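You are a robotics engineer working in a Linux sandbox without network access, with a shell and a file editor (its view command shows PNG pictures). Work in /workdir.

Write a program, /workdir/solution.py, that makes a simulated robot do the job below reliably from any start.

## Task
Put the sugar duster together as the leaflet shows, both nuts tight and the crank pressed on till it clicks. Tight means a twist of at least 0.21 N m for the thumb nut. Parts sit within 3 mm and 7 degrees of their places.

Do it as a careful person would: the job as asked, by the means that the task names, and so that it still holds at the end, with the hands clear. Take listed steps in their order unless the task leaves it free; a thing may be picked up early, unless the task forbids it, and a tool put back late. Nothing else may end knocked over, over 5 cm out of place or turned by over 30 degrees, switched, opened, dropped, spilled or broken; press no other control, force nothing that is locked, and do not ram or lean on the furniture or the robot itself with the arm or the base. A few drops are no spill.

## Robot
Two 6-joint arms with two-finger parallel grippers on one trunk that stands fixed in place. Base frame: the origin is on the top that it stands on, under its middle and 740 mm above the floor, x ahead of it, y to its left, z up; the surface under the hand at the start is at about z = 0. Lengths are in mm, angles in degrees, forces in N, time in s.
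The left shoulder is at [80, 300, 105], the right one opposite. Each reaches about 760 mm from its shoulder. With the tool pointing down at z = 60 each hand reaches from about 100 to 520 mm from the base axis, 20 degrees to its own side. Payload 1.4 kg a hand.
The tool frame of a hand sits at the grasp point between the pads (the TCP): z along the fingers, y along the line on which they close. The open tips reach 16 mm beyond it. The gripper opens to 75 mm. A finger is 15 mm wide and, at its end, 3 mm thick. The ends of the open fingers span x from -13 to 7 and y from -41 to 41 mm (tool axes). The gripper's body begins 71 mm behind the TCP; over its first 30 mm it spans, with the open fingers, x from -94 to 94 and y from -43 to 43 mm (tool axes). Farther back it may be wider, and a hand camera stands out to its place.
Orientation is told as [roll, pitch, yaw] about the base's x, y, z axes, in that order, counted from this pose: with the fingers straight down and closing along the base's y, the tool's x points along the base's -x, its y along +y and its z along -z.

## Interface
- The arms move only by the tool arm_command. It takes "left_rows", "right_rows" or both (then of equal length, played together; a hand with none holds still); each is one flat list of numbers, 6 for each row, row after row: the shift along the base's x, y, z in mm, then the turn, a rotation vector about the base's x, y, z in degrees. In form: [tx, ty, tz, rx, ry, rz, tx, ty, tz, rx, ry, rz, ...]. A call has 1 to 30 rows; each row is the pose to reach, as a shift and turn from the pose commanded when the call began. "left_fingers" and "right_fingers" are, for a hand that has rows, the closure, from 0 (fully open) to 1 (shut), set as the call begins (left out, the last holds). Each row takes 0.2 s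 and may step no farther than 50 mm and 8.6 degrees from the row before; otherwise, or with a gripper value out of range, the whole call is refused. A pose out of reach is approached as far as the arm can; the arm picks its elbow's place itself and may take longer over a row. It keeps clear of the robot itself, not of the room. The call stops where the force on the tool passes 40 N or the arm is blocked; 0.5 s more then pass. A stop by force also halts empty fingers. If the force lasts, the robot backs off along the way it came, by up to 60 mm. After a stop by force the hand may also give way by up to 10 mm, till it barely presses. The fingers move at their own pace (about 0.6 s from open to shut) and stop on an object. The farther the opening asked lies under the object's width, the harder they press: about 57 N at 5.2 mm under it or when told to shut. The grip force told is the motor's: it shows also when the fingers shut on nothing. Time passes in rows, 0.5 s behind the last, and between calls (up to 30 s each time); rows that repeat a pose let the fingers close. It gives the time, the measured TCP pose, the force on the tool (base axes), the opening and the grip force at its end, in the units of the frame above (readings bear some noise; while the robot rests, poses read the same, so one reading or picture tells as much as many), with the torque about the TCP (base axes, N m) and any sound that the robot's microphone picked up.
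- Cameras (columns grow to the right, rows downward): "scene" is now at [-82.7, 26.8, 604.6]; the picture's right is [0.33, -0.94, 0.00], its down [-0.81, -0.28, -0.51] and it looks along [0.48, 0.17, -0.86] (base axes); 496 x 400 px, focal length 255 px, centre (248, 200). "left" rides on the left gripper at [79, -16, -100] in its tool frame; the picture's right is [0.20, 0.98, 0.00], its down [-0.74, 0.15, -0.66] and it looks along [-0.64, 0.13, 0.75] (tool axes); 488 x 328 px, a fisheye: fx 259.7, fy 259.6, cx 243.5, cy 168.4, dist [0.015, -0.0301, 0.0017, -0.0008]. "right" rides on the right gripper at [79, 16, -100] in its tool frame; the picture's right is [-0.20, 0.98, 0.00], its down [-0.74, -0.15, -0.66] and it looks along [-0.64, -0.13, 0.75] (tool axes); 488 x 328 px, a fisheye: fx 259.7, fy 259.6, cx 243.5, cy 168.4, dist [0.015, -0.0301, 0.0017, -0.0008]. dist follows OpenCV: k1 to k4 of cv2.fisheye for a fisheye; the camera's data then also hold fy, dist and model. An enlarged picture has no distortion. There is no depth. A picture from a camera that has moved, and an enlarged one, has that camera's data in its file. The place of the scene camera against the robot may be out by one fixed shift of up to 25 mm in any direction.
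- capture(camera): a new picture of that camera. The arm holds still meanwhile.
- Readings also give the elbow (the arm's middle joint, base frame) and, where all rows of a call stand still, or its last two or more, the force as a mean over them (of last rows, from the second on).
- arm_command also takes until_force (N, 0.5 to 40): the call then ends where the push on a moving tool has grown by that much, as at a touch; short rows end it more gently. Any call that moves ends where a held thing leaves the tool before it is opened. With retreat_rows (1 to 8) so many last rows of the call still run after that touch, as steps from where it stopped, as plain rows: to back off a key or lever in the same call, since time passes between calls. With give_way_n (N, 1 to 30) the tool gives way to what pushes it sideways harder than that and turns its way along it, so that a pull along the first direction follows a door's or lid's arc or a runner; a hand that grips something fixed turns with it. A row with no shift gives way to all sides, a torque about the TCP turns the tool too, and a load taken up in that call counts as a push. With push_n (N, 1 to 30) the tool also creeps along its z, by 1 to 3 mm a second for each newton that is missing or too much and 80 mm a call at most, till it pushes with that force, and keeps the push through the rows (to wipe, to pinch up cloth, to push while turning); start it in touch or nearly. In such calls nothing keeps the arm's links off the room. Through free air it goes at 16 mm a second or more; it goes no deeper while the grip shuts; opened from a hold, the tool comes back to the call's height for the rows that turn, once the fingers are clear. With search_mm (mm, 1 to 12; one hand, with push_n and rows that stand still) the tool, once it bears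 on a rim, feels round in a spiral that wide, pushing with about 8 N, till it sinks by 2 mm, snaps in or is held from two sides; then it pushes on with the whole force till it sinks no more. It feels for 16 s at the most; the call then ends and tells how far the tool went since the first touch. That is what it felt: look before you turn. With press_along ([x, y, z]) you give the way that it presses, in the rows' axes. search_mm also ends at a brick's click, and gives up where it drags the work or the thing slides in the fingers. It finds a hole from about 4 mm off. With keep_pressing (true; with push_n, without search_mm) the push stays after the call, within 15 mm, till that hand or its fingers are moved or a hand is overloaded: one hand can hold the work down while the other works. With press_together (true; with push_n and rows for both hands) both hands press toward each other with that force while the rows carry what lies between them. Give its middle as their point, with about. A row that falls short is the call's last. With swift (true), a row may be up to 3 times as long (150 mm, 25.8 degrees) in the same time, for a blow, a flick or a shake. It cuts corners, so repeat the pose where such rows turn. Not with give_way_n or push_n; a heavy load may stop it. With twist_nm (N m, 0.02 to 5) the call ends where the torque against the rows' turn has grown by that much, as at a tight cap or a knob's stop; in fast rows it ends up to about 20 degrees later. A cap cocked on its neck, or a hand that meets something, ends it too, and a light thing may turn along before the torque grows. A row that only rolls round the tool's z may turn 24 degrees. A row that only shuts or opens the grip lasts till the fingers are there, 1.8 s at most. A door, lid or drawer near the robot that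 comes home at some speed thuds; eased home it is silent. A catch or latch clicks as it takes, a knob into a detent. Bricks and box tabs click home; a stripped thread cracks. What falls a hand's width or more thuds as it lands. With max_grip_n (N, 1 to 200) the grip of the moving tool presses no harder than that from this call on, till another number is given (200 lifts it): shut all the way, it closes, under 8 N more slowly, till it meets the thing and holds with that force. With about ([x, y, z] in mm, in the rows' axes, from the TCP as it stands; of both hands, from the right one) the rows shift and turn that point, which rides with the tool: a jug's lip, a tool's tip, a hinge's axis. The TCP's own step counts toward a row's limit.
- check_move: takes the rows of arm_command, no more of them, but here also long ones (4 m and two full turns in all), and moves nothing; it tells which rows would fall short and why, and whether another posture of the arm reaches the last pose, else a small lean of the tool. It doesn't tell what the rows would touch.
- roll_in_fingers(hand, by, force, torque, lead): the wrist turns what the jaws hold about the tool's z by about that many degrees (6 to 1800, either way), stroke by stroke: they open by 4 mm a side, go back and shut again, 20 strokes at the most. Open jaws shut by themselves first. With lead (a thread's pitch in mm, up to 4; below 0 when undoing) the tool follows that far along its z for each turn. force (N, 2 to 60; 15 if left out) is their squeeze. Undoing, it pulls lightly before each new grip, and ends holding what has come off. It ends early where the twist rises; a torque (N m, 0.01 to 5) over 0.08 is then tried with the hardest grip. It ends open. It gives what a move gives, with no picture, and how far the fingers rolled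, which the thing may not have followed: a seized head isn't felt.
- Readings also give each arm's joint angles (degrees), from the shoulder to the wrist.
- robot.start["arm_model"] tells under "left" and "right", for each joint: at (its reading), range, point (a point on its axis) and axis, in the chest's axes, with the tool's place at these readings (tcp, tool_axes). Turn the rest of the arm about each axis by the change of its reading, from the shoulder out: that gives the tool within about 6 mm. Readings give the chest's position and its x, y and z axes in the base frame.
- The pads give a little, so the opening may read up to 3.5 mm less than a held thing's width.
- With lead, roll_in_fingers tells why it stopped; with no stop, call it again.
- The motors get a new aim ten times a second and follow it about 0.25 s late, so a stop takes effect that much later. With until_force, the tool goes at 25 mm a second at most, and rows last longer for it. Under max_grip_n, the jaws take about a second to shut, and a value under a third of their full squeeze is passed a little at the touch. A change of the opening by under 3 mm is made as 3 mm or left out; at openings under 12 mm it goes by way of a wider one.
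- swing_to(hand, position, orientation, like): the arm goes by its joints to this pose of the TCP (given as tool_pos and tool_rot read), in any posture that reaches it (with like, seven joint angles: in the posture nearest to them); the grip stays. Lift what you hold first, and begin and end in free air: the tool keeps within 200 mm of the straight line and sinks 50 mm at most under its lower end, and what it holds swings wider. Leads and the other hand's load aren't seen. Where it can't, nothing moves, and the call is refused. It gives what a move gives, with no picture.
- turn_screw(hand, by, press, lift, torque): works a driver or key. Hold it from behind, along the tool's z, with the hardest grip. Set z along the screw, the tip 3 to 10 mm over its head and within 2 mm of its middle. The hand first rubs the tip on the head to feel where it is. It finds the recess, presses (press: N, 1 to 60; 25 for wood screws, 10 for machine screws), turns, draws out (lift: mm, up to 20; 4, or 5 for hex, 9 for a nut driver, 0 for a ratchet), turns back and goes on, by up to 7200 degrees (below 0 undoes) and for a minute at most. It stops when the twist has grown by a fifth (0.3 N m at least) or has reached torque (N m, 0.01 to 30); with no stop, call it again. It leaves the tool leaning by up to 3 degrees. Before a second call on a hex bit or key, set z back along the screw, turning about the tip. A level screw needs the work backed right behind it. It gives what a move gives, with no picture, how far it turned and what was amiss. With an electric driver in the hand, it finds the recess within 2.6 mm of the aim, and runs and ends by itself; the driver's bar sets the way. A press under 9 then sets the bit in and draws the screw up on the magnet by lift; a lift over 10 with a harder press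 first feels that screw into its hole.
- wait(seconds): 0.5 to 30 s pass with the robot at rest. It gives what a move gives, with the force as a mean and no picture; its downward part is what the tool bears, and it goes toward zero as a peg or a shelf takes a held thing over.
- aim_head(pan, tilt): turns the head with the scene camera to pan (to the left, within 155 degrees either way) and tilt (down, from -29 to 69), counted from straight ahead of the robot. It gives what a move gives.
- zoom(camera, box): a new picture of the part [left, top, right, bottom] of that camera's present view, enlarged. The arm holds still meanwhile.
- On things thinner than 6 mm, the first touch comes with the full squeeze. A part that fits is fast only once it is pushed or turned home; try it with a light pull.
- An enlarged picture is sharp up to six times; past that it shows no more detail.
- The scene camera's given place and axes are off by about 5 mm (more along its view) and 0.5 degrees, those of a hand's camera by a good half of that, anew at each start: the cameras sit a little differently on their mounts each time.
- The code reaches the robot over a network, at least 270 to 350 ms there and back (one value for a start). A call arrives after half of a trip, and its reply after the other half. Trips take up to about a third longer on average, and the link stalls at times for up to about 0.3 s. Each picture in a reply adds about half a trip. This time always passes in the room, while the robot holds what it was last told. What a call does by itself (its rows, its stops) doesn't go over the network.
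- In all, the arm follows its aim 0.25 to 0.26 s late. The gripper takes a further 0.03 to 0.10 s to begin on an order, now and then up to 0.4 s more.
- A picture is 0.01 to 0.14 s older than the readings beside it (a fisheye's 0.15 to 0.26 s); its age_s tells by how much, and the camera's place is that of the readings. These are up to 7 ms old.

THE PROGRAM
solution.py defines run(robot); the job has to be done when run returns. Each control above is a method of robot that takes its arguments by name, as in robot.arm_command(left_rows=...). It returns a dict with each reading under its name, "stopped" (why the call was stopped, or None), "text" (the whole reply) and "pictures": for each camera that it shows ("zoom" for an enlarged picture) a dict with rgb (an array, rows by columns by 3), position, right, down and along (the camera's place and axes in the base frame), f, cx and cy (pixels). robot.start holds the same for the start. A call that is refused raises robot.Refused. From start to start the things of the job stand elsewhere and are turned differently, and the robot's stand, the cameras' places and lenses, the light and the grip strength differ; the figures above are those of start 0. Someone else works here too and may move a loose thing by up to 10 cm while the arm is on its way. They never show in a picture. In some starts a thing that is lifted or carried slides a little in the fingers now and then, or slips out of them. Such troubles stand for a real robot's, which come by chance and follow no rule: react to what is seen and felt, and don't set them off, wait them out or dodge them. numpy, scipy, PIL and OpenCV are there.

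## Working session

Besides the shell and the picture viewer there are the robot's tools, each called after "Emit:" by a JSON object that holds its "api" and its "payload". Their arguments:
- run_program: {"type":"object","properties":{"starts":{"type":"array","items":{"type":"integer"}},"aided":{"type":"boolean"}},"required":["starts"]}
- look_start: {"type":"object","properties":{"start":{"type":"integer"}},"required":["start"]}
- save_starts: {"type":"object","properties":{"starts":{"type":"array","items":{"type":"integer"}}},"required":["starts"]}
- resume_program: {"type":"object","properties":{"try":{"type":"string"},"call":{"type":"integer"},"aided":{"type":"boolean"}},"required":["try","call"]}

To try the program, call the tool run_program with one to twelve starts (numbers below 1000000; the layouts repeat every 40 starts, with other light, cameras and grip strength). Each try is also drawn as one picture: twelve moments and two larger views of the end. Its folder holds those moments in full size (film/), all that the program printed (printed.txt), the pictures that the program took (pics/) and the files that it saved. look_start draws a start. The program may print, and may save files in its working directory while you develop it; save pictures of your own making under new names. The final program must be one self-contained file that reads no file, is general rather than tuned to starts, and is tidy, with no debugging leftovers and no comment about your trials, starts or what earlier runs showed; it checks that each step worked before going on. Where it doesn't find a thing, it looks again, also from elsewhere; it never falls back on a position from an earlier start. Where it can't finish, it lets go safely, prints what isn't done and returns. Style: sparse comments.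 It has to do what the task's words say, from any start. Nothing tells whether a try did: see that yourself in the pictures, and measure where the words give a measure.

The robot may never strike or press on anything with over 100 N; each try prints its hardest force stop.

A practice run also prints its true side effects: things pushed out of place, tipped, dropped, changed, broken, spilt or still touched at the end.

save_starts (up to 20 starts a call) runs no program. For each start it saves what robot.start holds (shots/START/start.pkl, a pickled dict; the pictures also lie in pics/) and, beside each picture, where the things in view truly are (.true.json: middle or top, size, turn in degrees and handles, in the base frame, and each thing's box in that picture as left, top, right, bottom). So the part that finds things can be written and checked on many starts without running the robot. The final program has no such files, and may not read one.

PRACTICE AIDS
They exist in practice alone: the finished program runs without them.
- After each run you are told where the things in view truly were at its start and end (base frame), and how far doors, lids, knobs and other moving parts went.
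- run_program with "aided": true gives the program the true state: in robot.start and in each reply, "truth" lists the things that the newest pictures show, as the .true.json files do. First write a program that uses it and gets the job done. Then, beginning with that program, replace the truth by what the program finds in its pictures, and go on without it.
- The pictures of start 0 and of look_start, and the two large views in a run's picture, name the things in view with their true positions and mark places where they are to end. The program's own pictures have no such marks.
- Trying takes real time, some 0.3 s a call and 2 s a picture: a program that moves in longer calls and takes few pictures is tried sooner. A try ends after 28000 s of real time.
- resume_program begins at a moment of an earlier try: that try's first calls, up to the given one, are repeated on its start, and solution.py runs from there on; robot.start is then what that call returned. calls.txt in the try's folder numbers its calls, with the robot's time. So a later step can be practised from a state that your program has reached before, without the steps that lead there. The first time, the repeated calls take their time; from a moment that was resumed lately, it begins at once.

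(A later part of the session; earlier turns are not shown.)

```bash
cd /workdir; cat src/e_find.py src/f_calib.py src/g_plan.py src/h_bench.py
```

```text
# ---------------------------------------------------------------- finding parts

@dataclass(eq=False)
class Find:
    thing: Thing
    view: View
    share: float
    count: int


def paint_share(view, kind, R, places):
    shares = [view.lookup(view.painted(colour), view.pixels(P @ R.T + places[:, None]), False).mean(1)
              for colour, P in kind.paint]
    return np.min(shares, axis=0)


def likely_places(view, kind, z, count):
    """Upright poses at which the part's edges and colours agree best with the picture."""
    step = 5 if kind.radius > 60 else 2.5
    yaws = np.arange(0, kind.symmetry, min(20, 700 / kind.radius)) if kind.symmetry else [0]
    u = np.mgrid[0:view.size[0]:step, 0:view.size[1]:step].reshape(2, -1).T
    places = view.ground(u, z + kind.height / 2) - [0, 0, kind.height / 2]
    cells = (u * 3 // view.size) @ [1, 3]
    near = (norm(places[:, :2], axis=1) < 950) & (places[:, 0] > -80)
    closeness = np.maximum(1 - view.edge_maps() / (1.6 * step), 0)
    closeness -= np.array([cv2.blur(layer, (41, 41)) for layer in closeness])
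    rated = []
    for yaw in yaws:
        R, chosen = turn(2, yaw), np.flatnonzero(near)
        chosen = chosen[paint_share(view, kind, R, places[chosen]) > .55]
        for cell in np.unique(cells[chosen]):
            here = places[chosen[cells[chosen] == cell]]
            T = pose(here.mean(0), R)
            P, D = kind.shape.seen(apply(inv(T), view.T[:3, 3]), 3)
            some = np.linspace(0, len(P) - 1, 56).astype(int)
            P, D = P[some] @ R.T, D[some] @ R.T
            score = view.lookup(closeness, view.pixels(P + here[:, None]), 0, view.directions(P + T[:3, 3], D)).mean(1)
            rated += [(score[i], upright(*here[i], yaw)) for i in np.argsort(-score)[:60] if score[i] > .2]
    best = []
    for _, T in sorted(rated, key=lambda entry: -entry[0]):
        if len(best) < count and all(norm((T - other)[:2, 3]) > 16 for other in best):
            best.append(T)
    return best


def find(view, kind, covers=(), heights=.5):
    """The parts of this kind that stand upright in the view."""
    finds, z = [], {BASE: 0, BRIDGE: 12, COLUMN: 4}.get(kind, 2.5)
    group = [(kind.shape, pose())] + [(HOLDER.shape, pose())] * (kind is COLUMN)
    for T in likely_places(view, kind, z, 5 if kind in (NUT, COLUMN) else 3):
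        doubt = 2 + kind.radius / 20
        cov = spread(doubt, doubt, heights, .15, .15, min(12, 450 / kind.radius) if kind.symmetry else .01)
        match = Fit(view, group, T, cov, covers).best(.8, 2)
        if match.share > .45 and paint_share(view, kind, match.T[:3, :3], match.T[None, :3, 3])[0] > .55:
            finds.append(Find(Thing(kind, match.T), view, match.share, match.count))
    return finds


# ---------------------------------------------------------------- calibration

class Calibration:
    """Fits both arms' errors to their sightings of the base, which stands flat on the table."""

    def __init__(self, arms):
        self.arms, self.sightings, self.places = arms, [], []
        self.x, self.cov = np.zeros(2 * len(ARM_ERRORS)), spread(*ARM_ERRORS, *ARM_ERRORS)

    def base_is_near(self, T):
        self.places.append([*T[:2, 3], yaw_of(T)])
        self.x = np.r_[self.x, self.places[-1]]
        self.solve()

    def base(self):
        return upright(*self.x[-3:-1], 0, self.x[-1])

    def expect(self, arm, q, place):
        """The base as the camera should see it, the unknowns that bear on that, and its slopes by them."""
        n = len(ARM_ERRORS)
        index = np.r_[n * self.arms.index(arm) + np.arange(n), 2 * n + 3 * place + np.arange(3)]
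        seen = [inv(arm.camera(q, v[:n])) @ upright(*v[n:-1], 0, v[-1])
                for v in self.x[index] + np.r_[np.zeros((1, n + 3)), .01 * np.eye(n + 3)]]
        return seen[0], index, np.array([logm(inv(seen[0]) @ T) for T in seen[1:]]).T / .01

    def solve(self):
        centre = np.r_[np.zeros(2 * len(ARM_ERRORS)), np.ravel(self.places)]
        prior = np.r_[ARM_ERRORS, ARM_ERRORS, [18, 18, 2] * len(self.places)] ** -2.
        for _ in range(3):
            H, b = np.diag(prior), prior * (centre - self.x)
            for arm, q, place, T, weight in self.sightings:
                expected, index, J = self.expect(arm, q, place)
                e = logm(inv(expected) @ T)
                H[np.ix_(index, index)] += J.T @ weight @ J
                b[index] += J.T @ weight @ e
            self.cov = np.linalg.inv(H)
            self.x = self.x + self.cov @ b
        for arm, errors in zip(self.arms, self.x[:2 * len(ARM_ERRORS)].reshape(2, -1)):
            arm.errors = errors

    def sight(self, arm, view, covers):
        """Adds the view if the base is found in it where it can be."""
        place = len(self.places) - 1
        expected, index, J = self.expect(arm, arm.q, place)
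        floor = spread(.4, .4, .4, .08, .08, .08)
        cov = J @ self.cov[np.ix_(index, index)] @ J.T + 4 * floor
        match = Fit(view, [(BASE.shape, pose())], view.T @ expected, 2 * cov, covers).best(.8, 6)
        T = inv(view.T) @ match.T
        e = logm(inv(expected) @ T)
        if match.share < .7 or match.count < 150 or e @ np.linalg.solve(cov, e) > 40:
            return False
        weight = np.linalg.inv(np.linalg.inv(match.information + 1e-6 * np.eye(6)) + floor)
        self.sightings.append((arm, arm.q, place, T, weight))
        self.solve()
        return True


# ---------------------------------------------------------------- keeping clear

def finger_points():
    top, points = finger(1), []
    for k in np.linspace(0, 2, 15):
        i = min(int(k ** 1.5 / 2 ** .5), 1)
        ring = top[4 * i:4 * i + 4] + (k ** 1.5 / 2 ** .5 - i) * (top[4 * i + 4:4 * i + 8] - top[4 * i:4 * i + 4])
        for a, b in ((0, 2), (1, 3)):
            points += list(np.linspace(ring[a], ring[b], 2 + int(norm(ring[a] - ring[b]) / 14)))
    return np.array(points)


FINGER_POINTS = finger_points()
HAND_BALLS = np.array([(x, y, -78, 23) for x in (-80, -56, -32, -8) for y in (-28, 0, 28)]
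                      + [(-44, 0, -115, 36), (-44, 0, -160, 40), (-82, 0, -105, 22)])
CAMERA_BALLS = np.array([(86, -17, -109, 23)] + [(x, -12, -115, 13) for x in (-5, 15, 35, 55)])


def hand_balls(arm, T, opening, load=None):
    """The hand at this pose, and the points of its load, as rows of centre and radius."""
    fingers = np.c_[FINGER_POINTS + [0, opening / 2, 0], np.zeros(len(FINGER_POINTS))]
    hand = [fingers, fingers * [1, -1, 1, 1], HAND_BALLS, CAMERA_BALLS * [1, arm.side, 1, 1]]
    hand = np.vstack(hand if load is None else hand + [np.c_[load, np.zeros(len(load))]])
    return np.c_[apply(T, hand[:, :3]), hand[:, 3]]


def link_balls(arm, q):
    _, P, hinges = arm.chain(q + arm.errors[:6])
    centres = [*np.linspace(P[2], P[3], 6), P[4] + 62 * arm.side * hinges[4] + .3 * (P[3] - P[4])]
    return np.c_[centres + arm.errors[6:9], np.full(len(centres), 50)]


def balls(arm, q, opening, load=None):
    return np.r_[hand_balls(arm, arm.tool(q), opening, load), link_balls(arm, q)]


def clearances(sets, things, most=20):
    """The least distance of each set of balls to the table and to each of the things."""
    B = np.array(sets)
    flat = B.reshape(-1, 4)
    gaps = np.full((len(things) + 1, len(flat)), float(most))
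    gaps[0] = np.minimum(flat[:, 2] - flat[:, 3], most)
    for gap, thing in zip(gaps[1:], things):
        box = thing.box()
        low, high = box.min(0) - most, box.max(0) + most
        near = np.flatnonzero(((flat[:, :3] + flat[:, 3:] > low) & (flat[:, :3] - flat[:, 3:] < high)).all(1))
        if len(near):
            gap[near] = np.minimum(thing.kind.shape.distance(apply(inv(thing.T), flat[near, :3])) - flat[near, 3], most)
    return gaps.reshape(len(gaps), *B.shape[:2]).min(2).T


def stance_costs(arm, stances, openings, things):
    """What speaks against each stance: tool poses to pass through, with the fingers working at the first."""
    costs = np.full(len(stances), np.inf)
    joints = [[arm.joints(T, exact=False) for T in stance] for stance in stances]
    leeway = np.array([min(arm.leeway(q) for q in qs) for qs in joints])
    able = np.flatnonzero(leeway > 3)
    if len(able):
        sweep = np.linspace(*openings, 4)[:-1]
        gaps = clearances([np.vstack([hand_balls(arm, T, openings[1]) for T in stances[i]]
                                     + [hand_balls(arm, stances[i][0], opening) for opening in sweep]
                                     + [link_balls(arm, joints[i][0])]) for i in able], things)
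        first = np.array([joints[i][0] for i in able])
        costs[able] = (np.where(gaps.min(1) > .8, .25 * (np.maximum(8 - gaps, 0) ** 2).sum(1), np.inf)
                       + .08 * np.maximum(14 - leeway[able], 0) ** 2
                       + .03 * np.abs(first[:, 4] - 90) + .01 * np.abs(first[:, 5]))
    return costs


def route(arm, goal, things, load=None, wanted=16):
    """Joint angles from here to the goal, rising no more than the things ask for."""
    options = []
    for shoulder, elbow in ((0, 0), (-4, -2), (-8, -4), (-14, -5), (-12, -14), (-24, -4), (-24, -18), (-40, 0), (-40, -20)):
        rise = np.array([0, shoulder, elbow, -shoulder - elbow, 0, 0])
        high = [np.clip(q + rise, np.minimum(LOWEST + 4, q), np.maximum(HIGHEST - 4, q)) for q in (arm.q, goal)]
        stops, path = [arm.q, *high, goal], []
        for a, b in zip(stops, stops[1:]):
            n = int(np.ceil(np.abs((b - a) / [3.5, 3.5, 4, 6, 6, 8]).max()))
            path += list(np.linspace(a, b, n + 1)[1:])
        gaps = clearances([balls(arm, q, arm.opening, load) for q in [arm.q, *path]], things).min(1)
        options.append((gaps[1:-1].min(initial=99) - min(wanted, gaps[0] - 1, gaps[-1] - 1), gaps.min(), path))
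        if options[-1][0] >= 0:
            break
    _, gap, path = max(options, key=lambda option: option[0])
    return path, gap


# ---------------------------------------------------------------- the bench

PARKED = np.array([0., -55, 65, 70, 90, 0])
KIT = [RING, PAN, GRID, COLUMN, COLUMN, BRIDGE, NUT, NUT, COLLAR, TUBE, CUP, PADDLE, LID, BUSH, CRANK]
HEAD_AIMS = [(0, 47), (30, 47), (-30, 47), (-38, 68), (0, 68), (38, 68), (52, 47), (-52, 47)]
HIDDEN_SPOTS = [(90, 130), (40, 290), (150, -10), (300, 260), (0, 420), (480, 150), (330, -50), (130, -220)]


class Bench:
    """What is known of the things on the table, and the ways to look at them."""

    def __init__(self, robot):
        self.robot = robot
        self.arms = [Arm(robot, 'left'), Arm(robot, 'right')]
        self.calibration, self.head_shift = Calibration(self.arms), np.zeros(3)
        self.trunk = [Thing(POST, pose())] + [Thing(SHOULDER, arm.root) for arm in self.arms]
        self.base, self.room, self.load = None, None, None
        self.loose, self.built, self.trays, self.holders, self.views = [], [], {}, [], []

    def furniture(self):
        return [*self.trays.values(), *self.holders, *([self.room] if self.room else [])]

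    def things(self):
        return self.trunk + self.furniture() + self.loose + self.built

    def covers(self, arm=None, but=()):
        near = self.loose + self.built + self.holders + ([self.load.thing] if self.load else [])
        return (arm.fingers() if arm else []) + [t.item() for t in near if t not in but]

    def move_assembly(self, T):
        shift = T @ inv(self.base.T)
        for thing in self.built:
            thing.T = shift @ thing.T

    def park(self, arm):
        if np.abs(arm.q - PARKED).max() > 8:
            arm.follow(route(arm, PARKED, self.things())[0], learn=False)
        if arm.adrift:
            arm.anchor()

    def park_idle(self):
        for arm in self.arms:
            if not self.load or arm is not self.load.plan.arm:
                self.park(arm)

    def travel(self, arm, q, **options):
        self.park(self.arms[1 - self.arms.index(arm)])
        if arm.adrift and not self.load:
            self.park(arm)
        load = self.load and apply(self.load.T, self.load.thing.kind.shape.outline(np.array([0, 0, 999]), 12)[0])
        path, gap = route(arm, q, self.things(), load)
        if gap < 0:
            raise Trouble('there is no clear way for the arm')
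        arm.follow(path or [q], hold=3, **options)

    def head_view(self, pan, tilt):
        self.robot.aim_head(pan=float(pan), tilt=float(tilt))
        picture = self.robot.zoom(camera='scene', box=[149, 120, 347, 280])['pictures']['zoom']
        R = axes(picture['right'], picture['down'], picture['along'])
        return View(picture, pose(self.head_shift + picture['position'], R))

    def vantages(self, arm, point, count):
        """Postures well over the table from which the hand camera has the point in view."""
        rng, options = np.random.default_rng(0), []
        heading = np.degrees(np.arctan2(*(point - arm.root[:3, 3])[1::-1]))
        for _ in range(4000):
            R = tool_axes(heading + rng.uniform(-60, 60), rng.uniform(-5, 45)) @ turn(2, rng.uniform(-60, 60))
            sight = R @ [rng.uniform(-.45, -.2), rng.uniform(-.2, .2), .94] * rng.uniform(240, 420)
            q = arm.joints(pose(point - sight - R @ arm.mount[:3, 3], R), exact=False)
            if arm.leeway(q) < 5 or abs(q[4] - 90) > 55 or abs(q[0]) > 100:
                continue
            upper_arm = np.linspace(arm.root[:3, 3], arm.chain(q)[1][2], 8)
            blocked = norm(np.linspace(point, point - sight, 12)[:, None] - upper_arm, axis=2).min() < 75
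            hand = balls(arm, q, 75)
            if not blocked and hand[:, 2].min() > 160 and clearances([hand], self.things(), 40).min() > 39:
                options.append(q)
                if len(options) == count:
                    break
        return options

    def hand_view(self, arm, point, radius):
        options = self.vantages(arm, point, 25)
        if not options:
            return None
        self.travel(arm, min(options, key=lambda q: norm(q - arm.q) / 200 + arm.camera(q)[2, 2]
                             + norm(arm.camera(q)[:2, 3] - point[:2]) / 150), opening=75)
        return arm.look(point + corners(radius * .7, radius * .7, 10))

    def calibrate(self, arm):
        options, seen = np.array(self.vantages(arm, self.base.T[:3, 3], 80)), []
        for _ in range(min(len(options), 9)):
            apart = norm(options[:, None] - (seen or [options.mean(0)]), axis=2).min(1)
            choice = apart.argmax() if seen else apart.argmin()
            self.travel(arm, options[choice], opening=75)
            view = arm.look(apply(self.calibration.base(), corners(125, 75, 14)), .08 if seen else .2)
            if self.calibration.sight(arm, view, arm.fingers()):
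                seen.append(options[choice])
            elif self.follow_base():
                self.calibration.base_is_near(self.base.T)
            options = np.delete(options, choice, 0)
            if len(seen) == 6:
                return
        raise Trouble('the base was not found by the hand camera')

    def head_view_of(self, point):
        x, y, z = point - [-60, 0, 620]
        return self.head_view(np.degrees(np.arctan2(point[1], point[0] + 10)), min(68, np.degrees(np.arctan2(-z, np.hypot(x, y)))))

    def assembly(self):
        return [(t.kind.shape, inv(self.base.T) @ t.T) for t in self.built]

    def follow_base(self):
        """Looks for the base with the head, and tells whether it has been moved."""
        self.park_idle()
        view, matches = self.head_view_of(self.base.T[:3, 3]), []
        for T in [self.base.T] + likely_places(view, BASE, 0, 4):
            T = upright(*T[:2, 3], 0, yaw_of(self.base.T) + wrap(yaw_of(T) - yaw_of(self.base.T), 180))
            matches.append(Fit(view, self.assembly(), T, spread(8, 8, 1, .15, .15, 3)).best())
        best = max(matches, key=lambda match: match.share * match.count)
        shift = logm(inv(self.base.T) @ best.T)
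        log('follow base %.2f/%d' % (best.share, best.count), shift)
        if best.share < .6 or norm(shift[:2]) < 10 and abs(shift[5]) < 3:
            return False
        self.move_assembly(upright(*best.T[:2, 3], 0, yaw_of(best.T)))
        return True

    def missing(self):
        kinds = list(KIT)
        for thing in self.loose + self.built[1:] + ([self.load.thing] if self.load else []):
            kinds.remove(thing.kind)
        return kinds

    def take_stock(self, views, arm=None):
        """Adds the missing parts that the views show."""
        finds = [f for view in views for kind in set(self.missing()) for f in find(view, kind, self.covers(arm))]
        self.views += views
        for f in sorted(finds, key=lambda f: -f.share * min(f.count, 32) - .01 * f.count):
            thing, middle = f.thing, f.thing.T[None, :3, 3] + [0, 0, 6]
            taken = any(norm((t.T - thing.T)[:2, 3]) < 24 for t in self.loose)
            inside = any(t.kind.shape.distance(apply(inv(t.T), middle))[0] < 4 for t in self.trunk + self.built + [self.room] if t)
            if f.share > .6 and f.count > 24 and thing.kind in self.missing() and not taken and not inside:
                self.loose.append(thing)
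                log('found', thing.kind.name, thing.T[:3, 3], '%.2f/%d' % (f.share, f.count))
                self.furnish(thing)

    def furnish(self, thing):
        """The bridge shows where its tray and the leaflet are, and so do the columns in their holders."""
        if thing.kind is BRIDGE and not self.room:
            T = facing_away(upright(*thing.T[:2, 3], 0, yaw_of(thing.T) + 90)) @ pose((-118, 0, 0))
            self.room, self.trays[HOPPER_TRAY] = Thing(ROOM, T), Thing(HOPPER_TRAY, T)
        if thing.kind is COLUMN and len(self.holders) < 2:
            self.holders.append(Thing(HOLDER, upright(*thing.T[:2, 3], 4, yaw_of(thing.T))))
            if len(self.holders) == 2:
                a, b = (t.T[:2, 3] for t in self.holders)
                T = facing_away(upright(*(a + b) / 2, 0, np.degrees(np.arctan2(*(a - b)[::-1])) + 90))
                self.trays[PAN_TRAY] = Thing(PAN_TRAY, T @ pose((-125, 72.5, 0)))

    def see_tray(self, tray, views, doubt, arm=None):
        cov = spread(doubt, doubt, .5, .02, .02, doubt / 3)
        matches = [Fit(view, [(tray.kind.shape, pose())], tray.T, cov, self.covers(arm)).best(.7, 2) for view in views]
        best = max(matches, key=lambda match: match.share * match.count)
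        log('  tray %.2f/%d' % (best.share, best.count), logm(inv(tray.T) @ best.T))
        if best.share > .45 and best.count > 30:
            tray.T = upright(*best.T[:2, 3], 0, yaw_of(best.T))

    def ground_at(self, T):
        """The height of what lies under this place: a tray's floor or the table."""
        on_tray = any((np.abs(apply(inv(t.T), T[:3, 3])[:2]) < TRAY_SIZES[kind]).all() for kind, t in self.trays.items())
        return 4 if on_tray else 0

    def search(self):
        """Looks with the hands at the places that the head may not see, till no part is missing."""
        for (x, y), arm in itertools.product(HIDDEN_SPOTS, self.arms):
            point = apply(arm.root, [x, y * arm.side, 0])
            if not self.missing():
                break
            wanted = {kind in (RING, PAN, GRID, COLUMN, NUT) for kind in self.missing()}
            if (arm.side > 0) not in wanted or self.room and ROOM.shape.distance(apply(inv(self.room.T), point[None]))[0] < 60:
                continue
            view = self.hand_view(arm, point, 170)
            log('search', arm.hand, point, view is not None)
            self.take_stock([view] if view else [], arm)

    def settle(self):
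        for thing in self.loose:
            if thing.kind is not BRIDGE and thing.T[2, 3] < 13:
                thing.T = upright(*thing.T[:2, 3], self.ground_at(thing.T), yaw_of(thing.T))

    def look_again(self, point):
        """Looks for the missing parts near the point first, then everywhere."""
        self.park_idle()
        self.take_stock([self.head_view_of(point)])
        for arm in sorted(self.arms, key=lambda arm: norm(arm.root[:3, 3] - point)):
            view = self.missing() and self.hand_view(arm, point * [1, 1, 0], 150)
            self.take_stock([view] if view else [], arm)
        if self.missing():
            self.park_idle()
            self.take_stock([self.head_view(*aim) for aim in HEAD_AIMS])
            self.search()
        self.settle()

    def survey(self):
        self.park_idle()
        views = [self.head_view(*aim) for aim in HEAD_AIMS]
        finds = [f for view in views for f in find(view, BASE, heights=12) if f.share > .65]
        if not finds:
            raise Trouble('the base was not found')
        T = max(finds, key=lambda f: f.share * f.count).thing.T
        self.base = Thing(BASE, upright(*T[:2, 3], 0, yaw_of(T)))
        self.built, self.head_shift[2] = [self.base], -T[2, 3]
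        for view in views:
            view.T = raised(view.T, -T[2, 3])
        self.take_stock(views)
        self.calibration.base_is_near(self.base.T)
        for arm in self.arms:
            self.calibrate(arm)
        shift = pose((self.calibration.base() - self.base.T)[:3, 3])
        log('shift', shift[:3, 3], self.head_shift)
        self.base.T, self.head_shift = self.calibration.base(), self.head_shift + shift[:3, 3]
        for thing in self.loose + self.furniture() + views:
            thing.T = shift @ thing.T
        self.search()
        for tray in self.trays.values():
            self.see_tray(tray, self.views, 6)
        self.settle()
```

```bash
cd /workdir; cat src/i_hands.py; cat dev/drv.py dev/e8.py dev/off.py dev/dbg.py build.sh; cat dev/resume.txt
```

```text
# ---------------------------------------------------------------- picking up and putting down

TILTS = (15, 8, 22, 0, 27, 31, 35, 39, -8, 43, 48, -16, -24)


@dataclass
class Target:
    """Poses at which a part may end, and those relative to its end that it has to pass."""
    seats: list
    passes: list


@dataclass
class Plan:
    cost: float
    arm: Arm
    grip: Grip
    tool: np.ndarray  # in the frame of the part
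    opening: float
    pick_turn: float
    seat: np.ndarray

    def hold(self, thing):
        """The part's pose, turned by its symmetry as the hand is to take it."""
        return upright(*thing.T[:3, 3], yaw_of(thing.T) + self.pick_turn)


@dataclass
class Load:
    thing: Thing
    plan: Plan
    origin: np.ndarray
    T: np.ndarray  # in the frame of the tool

    def held(self):
        return max(self.plan.grip.width - 7, 3) < self.plan.arm.opening < self.plan.grip.width + 1


def turns(kind):
    return np.arange(0, 360, kind.symmetry or 15)


def hover_height(kind, grip):
    return kind.height - grip.at[2] + 26


class Hands(Bench):
    def plan(self, thing, target, arms, staying=0):
        """The best way for one hand to take the thing to the target."""
        kind, best = thing.kind, None
        others = [t for t in self.things() if t.kind.shape is not kind.shape or norm((t.T - thing.T)[:3, 3]) > 1]
        for arm, grip, tilt in itertools.product(arms, kind.grips, TILTS):
            for azimuth in grip.azimuths:
                G, cost = grip.tool(azimuth, tilt), .12 * abs(tilt - 15) + .05 * abs(wrap(azimuth, 180))
                if best and cost > best.cost:
                    continue
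                place = stance_costs(arm, [[S @ P @ G for P in target.passes] for S in target.seats],
                                     (grip.width, min(grip.width + 9, 75)), others)
                cost += place.min()
                for room, price in ((18, 0), (9, 5)):
                    if cost + price >= (best.cost if best else np.inf):
                        break
                    opening, up = min(grip.width + room, 75), hover_height(kind, grip)
                    stances = [[raised(spun(thing.T, a) @ G, h) for h in (0, up / 2, up)] for a in turns(kind)]
                    pick = stance_costs(arm, stances, (grip.width, opening), others) + cost + price
                    pick += staying * np.array([min(norm(logm(inv(arm.tool()) @ s[2])[3:]), 30) for s in stances])
                    if pick.min() < (best.cost if best else np.inf):
                        best = Plan(pick.min(), arm, grip, G, opening, turns(kind)[pick.argmin()], target.seats[place.argmin()])
        return best

    def spot(self, arm, view, thing, doubt):
        """Corrects a standing thing's pose by the view, and tells whether it is there."""
        cov = spread(doubt, doubt, 1.5, .3, .3, doubt if thing.kind.symmetry else .01)
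        match = Fit(view, [(thing.kind.shape, pose())], thing.T, cov, self.covers(arm, [thing])).best()
        log('  spot', thing.kind.name, '%.2f/%d' % (match.share, match.count), logm(inv(thing.T) @ match.T))
        if match.share > .5 and match.count > 25:
            thing.T = match.T
            return True
        return False

    def look_round(self, arm, thing):
        """Corrects the poses of the thing, its neighbours and its tray."""
        view = arm.look(thing.box(45))
        if not self.spot(arm, view, thing, 7):
            self.loose.remove(thing)
            raise Trouble(f'the {thing.kind.name} is not where it was seen')
        for other in self.loose:
            if other is not thing and norm((other.T - thing.T)[:2, 3]) < other.kind.radius + thing.kind.radius + 45:
                self.spot(arm, view, other, 3)
        for tray in self.trays.values():
            if tray.kind.shape.distance(apply(inv(tray.T), thing.T[None, :3, 3]))[0] < thing.kind.radius + 45:
                self.see_tray(tray, [view], 3, arm)

    def hover(self, thing, plan):
        up = hover_height(thing.kind, plan.grip)
        self.travel(plan.arm, plan.arm.joints(raised(plan.hold(thing), up) @ plan.tool), opening=plan.opening)

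    def take(self, thing, target, plan):
        """Picks the thing up, by the plan or one that is better after a close look."""
        self.hover(thing, plan)
        self.look_round(plan.arm, thing)
        plan = self.plan(thing, target, [plan.arm], .2)
        if not plan:
            raise Trouble(f'the {thing.kind.name} cannot be taken as planned')
        arm, kind, G = plan.arm, thing.kind, inv(plan.tool)
        log(kind.name, arm.hand, 'cost %.1f' % plan.cost, 'tilt %.0f' % lean_of(plan.tool @ pose(R=DOWN)), plan.opening, arm.reply['time_s'])
        up, weights = hover_height(kind, plan.grip), np.array([.6, .6, .6, .4, .4, .5 if kind.symmetry else .1])
        if norm(arm.miss(G, raised(plan.hold(thing), up))[3:]) > 5 or arm.opening > plan.opening + 3:
            self.hover(thing, plan)
        arm.slide(raised(plan.hold(thing), up - 15) @ plan.tool, 4)
        if not self.spot(arm, arm.look(thing.box(6)), thing, 2):
            raise Trouble(f'the {kind.name} is not where it was seen')
        arm.approach(G, plan.hold(thing), weights, [up - 19], 1)
        if up > 30:
            arm.slide(raised(plan.hold(thing), 5) @ plan.tool, 5)
        arm.approach(G, plan.hold(thing), weights, [0], 1)
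        log('  at grip', arm.miss(G, plan.hold(thing)))
        load = Load(thing, plan, spun(thing.T, plan.pick_turn), inv(arm.tool()) @ spun(thing.T, plan.pick_turn))
        arm.grip(0, max_grip_n=kind.squeeze)
        log('  opening', arm.opening, plan.grip.width)
        if not load.held():
            arm.grip(plan.opening, max_grip_n=200)
            raise Trouble(f'the {kind.name} was not caught')
        self.load = load
        self.loose.remove(thing)
        arm.slide(raised(arm.tool(), 32 if thing.T[2, 3] < 13 else target.passes[1][2, 3]), 5)
        self.see_load(2)

    def see_load(self, doubt=1., view=None):
        """Corrects the load's pose in the hand, where it may have slid."""
        load, arm, kind = self.load, self.load.plan.arm, self.load.thing.kind
        load.thing.T = arm.tool() @ load.T
        for doubt, view in (doubt, view), (6, None):
            if not load.held():
                break
            view = view or arm.look(load.thing.box(2 + 3 * doubt))
            cov = spread(*[1.5 * doubt] * 3, doubt, 1.5 * doubt, 1.5 * doubt if kind.symmetry else .01)
            match = Fit(view, [(kind.shape, pose())], load.thing.T, cov, self.covers(arm, [load.thing])).best(.7, 5)
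            log('  load %.2f/%d' % (match.share, match.count), logm(inv(load.thing.T) @ match.T))
            if match.share > .6:
                load.thing.T, load.T = match.T, inv(arm.tool()) @ match.T
                return
        raise Trouble(f'the {kind.name} has slipped')

    def release(self):
        plan, thing = self.load.plan, self.load.thing
        plan.arm.relax(min(plan.grip.width + 9, 75))
        self.load = None
        plan.arm.slide(raised(plan.arm.tool(), hover_height(thing.kind, plan.grip) - 8), 5)

    def free_spots(self, kind):
        """Bare places between the arms, those within easy reach of both first."""
        self.park_idle()
        view, spots = self.head_view(0, 60), []
        r, g, b = np.log(view.image + 8).transpose(2, 0, 1)
        tint = np.dstack([r - g, b - g, .1 * g])
        for x, y in itertools.product(range(130, 480, 20), range(-260, 261, 20)):
            T = upright(x, y, self.ground_at(upright(x, y, 0)))
            disc = np.vstack([Thing(kind, T).box(border)[::2] for border in np.linspace(-kind.radius, 20, 6)])
            room = min(t.kind.shape.distance(apply(inv(t.T), disc + [0, 0, 4])).min() for t in self.things())
            if room > 3 and view.inside(view.pixels(disc)).all():
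                u = view.pixels(disc).astype(int)
                cost = max(norm((T - arm.root)[:2, 3]) for arm in self.arms) - 2 * min(room, 20)
                spots.append((cost, T, tint[u[:, 1], u[:, 0]]))
        usual = {z: np.median(np.vstack([tints for _, T, tints in spots if T[2, 3] == z]), axis=0)
                 for z in {T[2, 3] for _, T, _ in spots}}
        return [T for _, T, tints in sorted(spots, key=lambda spot: spot[0])
                if np.mean(norm(tints - usual[T[2, 3]], axis=1) < .1) > .95]

    def relay(self, thing, target):
        """Sets the thing down where a hand can take it on to its seat."""
        kind, tried = thing.kind, []
        for spot in self.free_spots(kind):
            if len(tried) > 11 or any(norm((spot - T)[:2, 3]) < 45 for T in tried):
                continue
            tried.append(spot)
            self.loose.remove(thing)
            rests = [spun(spot, a) for a in range(0, kind.symmetry or 1, 30)]
            onward = [self.plan(Thing(kind, T), target, self.arms) for T in rests]
            self.loose.append(thing)
            rest = Target([spun(T, a) for T, plan in zip(rests, onward) if plan and plan.cost < 25 for a in turns(kind)],
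                          [pose(), pose((0, 0, 24))])
            plan = rest.seats and self.plan(thing, rest, self.arms)
            if plan:
                log('relay', kind.name, spot[:3, 3])
                self.take(thing, rest, plan)
                return self.put_down(self.load.plan.seat)
        raise Trouble(f'no hand can take the {kind.name} to its place')

    def put_down(self, T):
        load, arm = self.load, self.load.plan.arm
        self.travel(arm, arm.joints(raised(T, 24) @ inv(load.T)))
        self.see_load()
        arm.slide(raised(T, 6) @ inv(load.T), 4)
        arm.approach(load.T, T, np.array([.1, .1, .3, .5, .5, .05]), [3], 1)
        arm.slide(raised(T, -3) @ inv(load.T), 2, learn=False)
        log('  put down', arm.miss(load.T, T))
        self.release()
        load.thing.T = T
        self.loose.append(load.thing)
        self.spot(arm, arm.look(load.thing.box(8)), load.thing, 3)

    def set_aside(self):
        """Puts the load back where it came from, or else on a bare place."""
        load, arm, kind = self.load, self.load.plan.arm, self.load.thing.kind
        for anywhere in False, True:
            spots = self.free_spots(kind)[:40] if anywhere else [load.origin] * (kind is not COLUMN and load.origin[2, 3] < 13)
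            rests = [spun(upright(*T[:3, 3], yaw_of(T)), a) for T in spots for a in turns(kind)]
            costs = stance_costs(arm, [[raised(T, h) @ inv(load.T) for h in (1, 24)] for T in rests],
                                 (arm.opening, min(arm.opening + 10, 75)), self.things())
            if np.isfinite(costs).any():
                return self.put_down(rests[costs.argmin()])
        raise Trouble(f'there is no place to put the {kind.name} down')

    def fetch(self, thing, target):
        """Gets the thing into a hand that can bring it to the target."""
        plan = self.plan(thing, target, self.arms)
        if not plan:
            self.relay(thing, target)
            plan = self.plan(thing, target, self.arms)
        if not plan:
            raise Trouble(f'no hand can take the {thing.kind.name} to its place')
        self.take(thing, target, plan)


import pickle,time,traceback
np.set_printoptions(precision=2,suppress=True,linewidth=170)
LF=open('log.txt','w')
def log(*a): print(*a,file=LF,flush=True)
LOG=[]; T0=time.time()
_best=Fit.best
def _b(self,*a,**k):
    m=_best(self,*a,**k)
    if TAG[0]: LOG.append(dict(fit=self,m=m,tag=TAG[0]))
    return m
Fit.best=_b; TAG=['']
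NAMES={'bearing ring':RING,'catch pan':PAN,'wire grid':GRID,'square column':COLUMN,'hopper bridge':BRIDGE,'thumb nut':NUT,'spout collar':COLLAR,'hopper tube':TUBE,'sieve cup':CUP,'stirring paddle':PADDLE,'hopper lid':LID,'shaft bush':BUSH,'crank handle':CRANK,'duster base':BASE}
def true_thing(t):
    k=NAMES[t['name']]; T=upright(*t['centre'][:2],t['foot_top_z'][0],t['yaw'])
    return Thing(k,T@pose((-21,0,0)) if k is CRANK else T)
SENDS=[]; _send=Arm.send
def _s(self,aims,*a,**k):
    q0=self.q; a0=self.aim
    try: _send(self,aims,*a,**k)
    finally:
        odd=[l for l in self.reply['text'].split('\n') if not l.startswith(('left_','right_','time_s','chest','head pan')) and 'joints allow' not in l]
        if odd: log('   TEXT',' | '.join(odd)[:200])
        SENDS.append(dict(hand=self.hand,q0=q0,a0=a0,aims=np.array(aims),q=self.q,sag=self.sag.copy(),tag=TAG[0],F=self.force,M=self.torque,t=self.reply['time_s'],opening=self.opening))
Arm.send=_s
def compare(job):
    out=[]
    for t in job.robot.start.get('truth',[]):
        if t['name'] in NAMES:
            k=true_thing(t); c=[x for x in job.loose+job.built if x.kind is k.kind]
            if c: out.append('%s %s'%(k.kind.name,min([(x.T-k.T)[:3,3] for x in c],key=norm).round()))
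    log('vs truth','; '.join(out))
def dump():
    out=[]
    for l in LOG:
        f=l['fit']; v=f.view; kinds={id(k.shape):n for n,k in globals().items() if isinstance(k,Kind)}; kinds.update({id(s):'F%d'%k for k,s in FINGERS.items()})
        out.append(dict(tag=l['tag'],pic=dict(rgb=v.rgb,f=v.f,cx=v.centre[0]+.5,cy=v.centre[1]+.5),cam=v.T,group=[(kinds.get(id(s)),S) for s,S in f.group],covers=[(kinds.get(id(s)),S) for s,S in f.covers],prior=f.prior,cov=f.cov,T=l['m'].T,share=l['m'].share,count=l['m'].count))
    pickle.dump(out,open('fits.pkl','wb'))
    pickle.dump(SENDS,open('sends.pkl','wb'))
def dump_views(job): pickle.dump([(dict(rgb=v.rgb,f=v.f,cx=v.centre[0]+.5,cy=v.centre[1]+.5),v.T) for v in job.views],open('views.pkl','wb'))
import os,io,glob
KINDS={n:k for n,k in list(globals().items()) if isinstance(k,Kind)}
ROBOT=[None]
def _plain(o,memo):
    if id(o) in memo: return ('ref',memo[id(o)])
    if isinstance(o,Kind): return ('K',[n for n,k in KINDS.items() if k is o][0])
    if o is ROBOT[0]: return ('R',)
    if isinstance(o,View): return ('v',None)
    if isinstance(o,(Arm,Thing,Load,Calibration,Grip,Plan,Bench)):
        memo[id(o)]=len(memo); i=memo[id(o)]
        return ('o',type(o).__name__,i,{k:_plain(v,memo) for k,v in o.__dict__.items() if k not in('views',)})
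    if isinstance(o,(list,tuple)): return ('l',type(o).__name__,[_plain(v,memo) for v in o])
    if isinstance(o,dict) and 'pictures' not in o and 'rgb' not in o: return ('d',[(_plain(k,memo),_plain(v,memo)) for k,v in o.items()])
    if isinstance(o,dict): return ('v',{k:v for k,v in o.items() if k not in('pictures','rgb','truth')})
    return ('v',o)
def _rich(p,memo):
    t=p[0]
    if t=='ref': return memo[p[1]]
    if t=='K': return KINDS[p[1]]
    if t=='R': return ROBOT[0]
    if t=='v': return p[1]
    if t=='l': return (list if p[1]=='list' else tuple)(_rich(v,memo) for v in p[2])
    if t=='d': return {_rich(k,memo):_rich(v,memo) for k,v in p[1]}
    o=memo[p[2]]=object.__new__(globals()[p[1]])
    for k,v in p[3].items(): setattr(o,k,_rich(v,memo))
    return o
def now(job): return max(a.reply['time_s'] for a in job.arms)
def checkpoint(job,tag):
    ROBOT[0]=job.robot; r=job.robot.wait(seconds=.5)
    for a in job.arms: a.note(r)
    pickle.dump(_plain(job,{}),open('ck_%.1f.pkl'%r['time_s'],'wb')); log('CHECKPOINT',tag,r['time_s'])
def restore(robot):
    ROBOT[0]=robot; t=robot.start['time_s']
    if t<1: return None
    src=open('/workdir/dev/resume.txt').read().strip()
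    f=min(glob.glob('/workdir/runs/%s/ck_*.pkl'%src),key=lambda f:abs(float(f.split('ck_')[1][:-4])-t))
    log('RESTORED',f,t); job=_rich(pickle.load(open(f,'rb')),{}); job.views=[]
    for a in job.arms: a.note(robot.start); a.adrift=getattr(a,'adrift',True)
    return job
_log=log; SEEN={}
def log(*a):
    _log(*a)
    if a[0]=='DONE': dump(); checkpoint(JOB[0],a[1])
    if a[0] in ('TROUBLE',): dump(); print(*a)
JOB=[None]; _fit=Job.fit
def _f(self,step): TAG[0]=step.kind.name; _fit(self,step)
Job.fit=_f
class Spy:
    def __init__(s,r): s.r=r
    def __getattr__(s,n): return getattr(s.r,n)
    def zoom(s,**k):
        out=s.r.zoom(**k); job=JOB[0]
        for t in out.get('truth',[]):
            c=np.array(t['centre'] if 'centre' in t else [0,0,0]); old=SEEN.setdefault(t['name'],[])
            held=job.load and NAMES.get(t['name']) is job.load.thing.kind
            if not held and all(norm(c-o)>3 for o in old):
                if old: _log('   TRUTH',t['name'],c,t.get('yaw'),{k:v for k,v in t.items() if k in('tilt','lean','up','lies')})
                old.append(c)
        return out
def run(robot):
    robot=Spy(robot); job=JOB[0]=restore(robot)
    try:
        if not job:
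            job=JOB[0]=Job(robot); job.survey(); compare(job); checkpoint(job,'survey')
        job.assemble(); print('all done')
    except Exception as e: print(TAG[0],repr(e)); log(traceback.format_exc())
    dump(); print('cpu %.0f'%time.process_time())
import sys,os,glob,pickle,time
os.makedirs('/tmp/off',exist_ok=True); os.chdir('/tmp/off')
exec(compile(open('/workdir/dev/lib.py').read(),'lib','exec')); exec(compile(open('/workdir/dev/drv.py').read(),'drv','exec'))
def log(*a): print(*a)
def state(run,k=0):
    fs=sorted(glob.glob('/workdir/runs/%s/ck_*.pkl'%run),key=lambda f:float(f.split('ck_')[1][:-4]))
    job=_rich(pickle.load(open(fs[k],'rb')),{}); job.views=[]; return job
def tilt_of(G): return np.degrees(np.arcsin(np.clip(-G[2,0],-1,1)))
def told(p): return p and '%s t%.0f o%.0f c%.1f'%(p.arm.hand[0],tilt_of(p.tool),p.opening,p.cost)
def why(job,thing,Ts,arm,opening,heights):
    kind=thing.kind; others=[t for t in job.things() if t is not thing]; grip=kind.grips[0]; out=[]
    for tilt in sorted(TILTS):
        best=(-99,'far')
        for T in Ts:
          for az in grip.azimuths:
            G=grip.tool(az,tilt); qs=[arm.joints(raised(T@G,h)) for h in heights]
            if min(arm.leeway(q) for q in qs)>3:
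                g=clearances([np.vstack([balls(arm,q,opening) for q in qs]+[balls(arm,qs[0],grip.width)])],others)[0]
                best=max(best,(g.min(),(['table']+[t.kind.name for t in others])[g.argmin()]))
        if best[1]!='far': out.append('%d:%.1f %s'%(tilt,*best))
    print(kind.name,arm.hand,'; '.join(out))
import json
from PIL import Image
def pic(path):
    d=json.load(open(path.replace('.png','.json'))); d['rgb']=np.array(Image.open(path).convert('RGB')); return d
def head(job,path):
    p=pic(path); return View(p,pose(job.head_shift+p['position'],axes(p['right'],p['down'],p['along'])))
import numpy as np, cv2
from PIL import Image
import lib
from lib import *
LAST=[]
_best=lib.Fit.best
def best(self,*a,**k):
    m=_best(self,*a,**k); LAST.append((self,m)); return m
lib.Fit.best=best
def picture(view,fits,scale=2,prior=False):
    im=cv2.resize((255*(view.rgb/255.)**.7).astype(np.uint8),None,fx=scale,fy=scale,interpolation=cv2.INTER_CUBIC)
    for f,m in fits:
        P,D=f.visible(m.T,5)
        if len(P)==0: continue
        u,n=view.across(apply(m.T,P),D@m.T[:3,:3].T); off,_=view.edges_near(u,n,2)
        for p,e in zip(u,np.abs(off).min(1)):
            cv2.circle(im,tuple(np.round(((p+.5)*scale-.5)*16).astype(int)),12,(0,255,0) if e<1 else (255,0,255),-1,cv2.LINE_AA,4)
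    return im
def sheet(ims,cols,out='/workdir/m1.png'):
    h=max(i.shape[0] for i in ims); w=max(i.shape[1] for i in ims); W=np.zeros((h*((len(ims)+cols-1)//cols),w*cols,3),np.uint8)
    for k,i in enumerate(ims): W[k//cols*h:k//cols*h+i.shape[0],k%cols*w:k%cols*w+i.shape[1]]=i
    Image.fromarray(W).save(out)
import pickle
np.set_printoptions(precision=2,suppress=True,linewidth=170)
def shape_of(n): return FINGERS[int(n[1:])] if n[0]=='F' and n[1] in '-1' else getattr(lib,n).shape
def load(run):
    L=pickle.load(open('/workdir/runs/%s/fits.pkl'%run,'rb'))
    for l in L: l['run']=run
    return L
def rebuild(l):
    v=View(l['pic'],l['cam']); return Fit(v,[(shape_of(n),S) for n,S in l['group'] if n],l['prior'],l['cov'],[(shape_of(n),S) for n,S in l['covers'] if n])
def show(L,cols=4,scale=1,refit=False):
    ims=[];last=None
    for l in L:
        f=rebuild(l); m=f.best() if refit else Match(l['T'],l['share'],l['count']); txt='%s %.2f/%d'%(l['group'][0][0],m.share,m.count)
        if last is not None and last is l['pic']['rgb']: fits.append((f,m)); ims.pop(); label+=' '+txt
        else: fits=[(f,m)]; label=l['tag']+' '+txt
        im=picture(f.view,fits,scale); cv2.putText(im,label,(3,14),0,.45,(0,0,0),3); cv2.putText(im,label,(3,14),0,.45,(255,255,0),1); ims.append(im); last=l['pic']['rgb']
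    sheet(ims,cols)
#!/bin/bash
# usage: build.sh [dev files to append]
cd /workdir; cat src/[a-z]_*.py > dev/lib.py; cat dev/lib.py "$@" > solution.py; python3 -m py_compile solution.py
026_start3
```

```bash
cd /workdir; grep -n "CHECKPOINT" runs/026_start3/log.txt; grep -n "wait" runs/026_start3/calls.txt | tail -5; sed -i 's/        self.base, self.room, self.load = None, None, None/        self.base, self.room, self.load, self.last = None, None, None, None/' src/h_bench.py; ./build.sh dev/drv.py dev/e8.py; nproc; free -g
```

```text
66:CHECKPOINT lid 1621.7
98:CHECKPOINT bush 1691.0
579:579 1349.3 s wait
618:618 1422.7 s wait
656:656 1497.0 s wait
726:726 1621.7 s wait
762:762 1691.0 s wait
2
               total        used        free      shared  buff/cache   available
Mem:               3           0           3           0           0           3
Swap:              0           0           0
```

Emit:
{"api": "resume_program", "payload": {"try": "026_start3", "call": 762, "aided": true}}

```text
start 3: the program ran to its end; ended at 1791 s after 54 calls; force stops 0; side effects: none; picture: runs/027_start3/film.png
truly, at the start (base frame, mm): duster base middle [353.0, 97.0, 22.0], turned -89.0 degrees; bearing ring middle [170.0, 285.0, 5.0], turned 141.0 degrees; catch pan middle [300.0, 431.0, 16.0], turned -101.0 degrees; wire grid middle [453.0, 451.0, 17.0], turned -89.0 degrees; hopper bridge middle [488.0, -210.0, 17.0], turned -90.0 degrees; square column middle [501.0, 346.0, 66.0], turned -89.0 degrees; square column middle [502.0, 291.0, 66.0], turned -89.0 degrees; spout collar middle [304.0, -379.0, 15.0], turned 44.0 degrees; hopper tube middle [177.0, -322.0, 26.0], turned -166.0 degrees; sieve cup middle [103.0, -130.0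, 28.0], turned 90.0 degrees; stirring paddle middle [352.0, -97.0, 49.0], turned -84.0 degrees; hopper lid middle [333.0, -198.0, 12.0], turned 81.0 degrees; shaft bush middle [425.0, -279.0, 14.0], turned -70.0 degrees; thumb nut middle [332.0, 320.0, 11.0], turned -89.0 degrees; thumb nut middle [445.0, 362.0, 11.0], turned -179.0 degrees; crank handle middle [407.0, -156.0, 19.0], turned -71.0 degrees
truly, at the end (base frame, mm): duster base middle [353.0, 97.0, 22.0], turned -90.0 degrees; catch pan middle [353.0, 97.0, 35.0], turned -176.0 degrees; wire grid middle [353.0, 98.0, 40.0], turned -151.0 degrees; hopper bridge middle [352.0, 97.0, 124.0], turned -89.0 degrees; square column middle [352.0, 195.0, 76.0], turned -91.0 degrees; square column middle [354.0, 0.0, 76.0], turned 179.0 degrees; spout collar middle [352.0, 97.0, 128.0], turned 120.0 degrees; hopper tube middle [352.0, 97.0, 158.0], turned -1.0 degrees; sieve cup middle [352.0, 98.0, 165.0], turned 180.0 degrees; stirring paddle middle [353.0, 98.0, 186.0], turned -82.0 degrees; hopper lid middle [352.0, 99.0, 195.0], turned 100.0 degrees; shaft bush middle [352.0, 99.0, 203.0], turned -1.0 degrees; thumb nut middle [354.0, 0.0, 136.0], turned -169.0 degrees; thumb nut middle [352.0, 195.0, 136.0], turned 125.0 degrees; crank handle middle [353.0, 77.0, 235.0], turned -88.0 degrees
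all done
cpu 7
```

```bash
cd /workdir; cat runs/027_start3/log.txt | grep -v "nudge\|spot\|tray"
```

```text
RESTORED /workdir/runs/026_start3/ck_1691.0.pkl 1691.0
   TRUTH square column [354.   0.  76.] 179.0 {'tilt': 0}
   TRUTH thumb nut [352. 195. 136.] 125.0 {'tilt': 0}
crank left cost 4.7 tilt 35 40 1705.9
  at grip [-0.99  1.56 -1.1   1.07  0.53  0.12]
  opening 20.8 22
  load 0.81/83 [ 1.83  1.09  0.86 -0.36  0.65 -0.  ]
  assembly 0.66/775 [-2.19  0.78 -0.06 -0.14  0.1  -0.08]
  load 0.81/99 [ 0.07  0.   -0.05 -0.05 -0.03  0.  ]
  paddle 0.57/44 [-0.25  0.02 -0.09 -0.   -0.04  0.  ]
  load 0.78/98 [ 0.09  0.06 -0.04  0.01  0.05  0.  ]
  paddle 0.48/44 [-0.69 -1.01 -0.02  0.13 -0.09 -0.  ]
  over gate [-0.01 -0.39 -1.33 -0.34 -0.27  0.48]
  sink to 7.5 at 10.77 [ -0.43   1.29 -10.77   0.97   1.57   0.15] [ 5.3 -0.6  5.2]
  sink to 7.5 at 10.87 [  0.72   2.15 -10.87   0.96   1.69   0.19] [4.1 0.3 5.7]
  sink to 7.5 at 9.90 [ 0.23  2.31 -9.9   0.38 -0.03  0.08] [-1.8  1.2  2.2]
  sink to 7.5 at 6.39 [ 2.25  1.35 -6.39  0.36  0.41  0.37] [ 3.3 -1.3  4. ]
  press 8 [ 1.38 -0.12  1.05 -0.57 -0.83  0.19] [-3.8  1.6  3.4] 20.8
  press 11 [ 1.5  -0.38  1.7  -0.46 -0.46  0.17] [ 1.   0.1 14.4] 20.8
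  press 14 [ 2.27 -0.86  2.85 -0.51 -0.54  0.15] [ 0.5  0.3 17.5] 20.8
  press 17 [ 3.08 -1.4   5.44 -0.7  -0.88  0.14] [ 0.2  0.8 19.9] 20.8
   TEXT heard: snap
  press 20 [ 4.05 -1.65 10.26 -0.81 -1.21  0.09] [-1.2  0.1 21. ] 20.8
  assembly 0.67/633 [-1.02  1.94  0.41  0.    0.   -0.08]
  load 0.73/84 [-0.22 -0.13  0.08 -0.03  0.17  0.  ]
  centre [2.63 0.12 1.08 0.31 0.44 0.32]
  assembly 0.67/630 [-0.84 -0.6   0.44  0.11  0.06  0.06]
  load 0.81/84 [ 0.21  0.19 -0.06  0.08 -0.05  0.  ]
  centre [ 1.3  -0.08 -0.07  0.52  0.37 -1.88]
  assembly 0.70/608 [ 0.04 -0.12  0.31  0.11  0.07 -0.17]
  load 0.79/84 [-0.04 -0.04  0.02  0.02 -0.01 -0.  ]
  centre [ 0.41 -0.07 -0.33  0.28  1.15 -0.78]
   TRUTH crank handle [353.  77. 235.] -88.0 {'tilt': 0}
  assembly 0.61/636 [ 1.   -0.    0.48  0.08  0.27 -0.05]
  crank 0.72/247 [ 2.62  1.11 -0.23 -0.26 -0.28  1.06]
  PLACED [  -0.95    0.05   -0.6    -0.5     0.01 -178.75]
DONE crank
CHECKPOINT crank 1785.8
```

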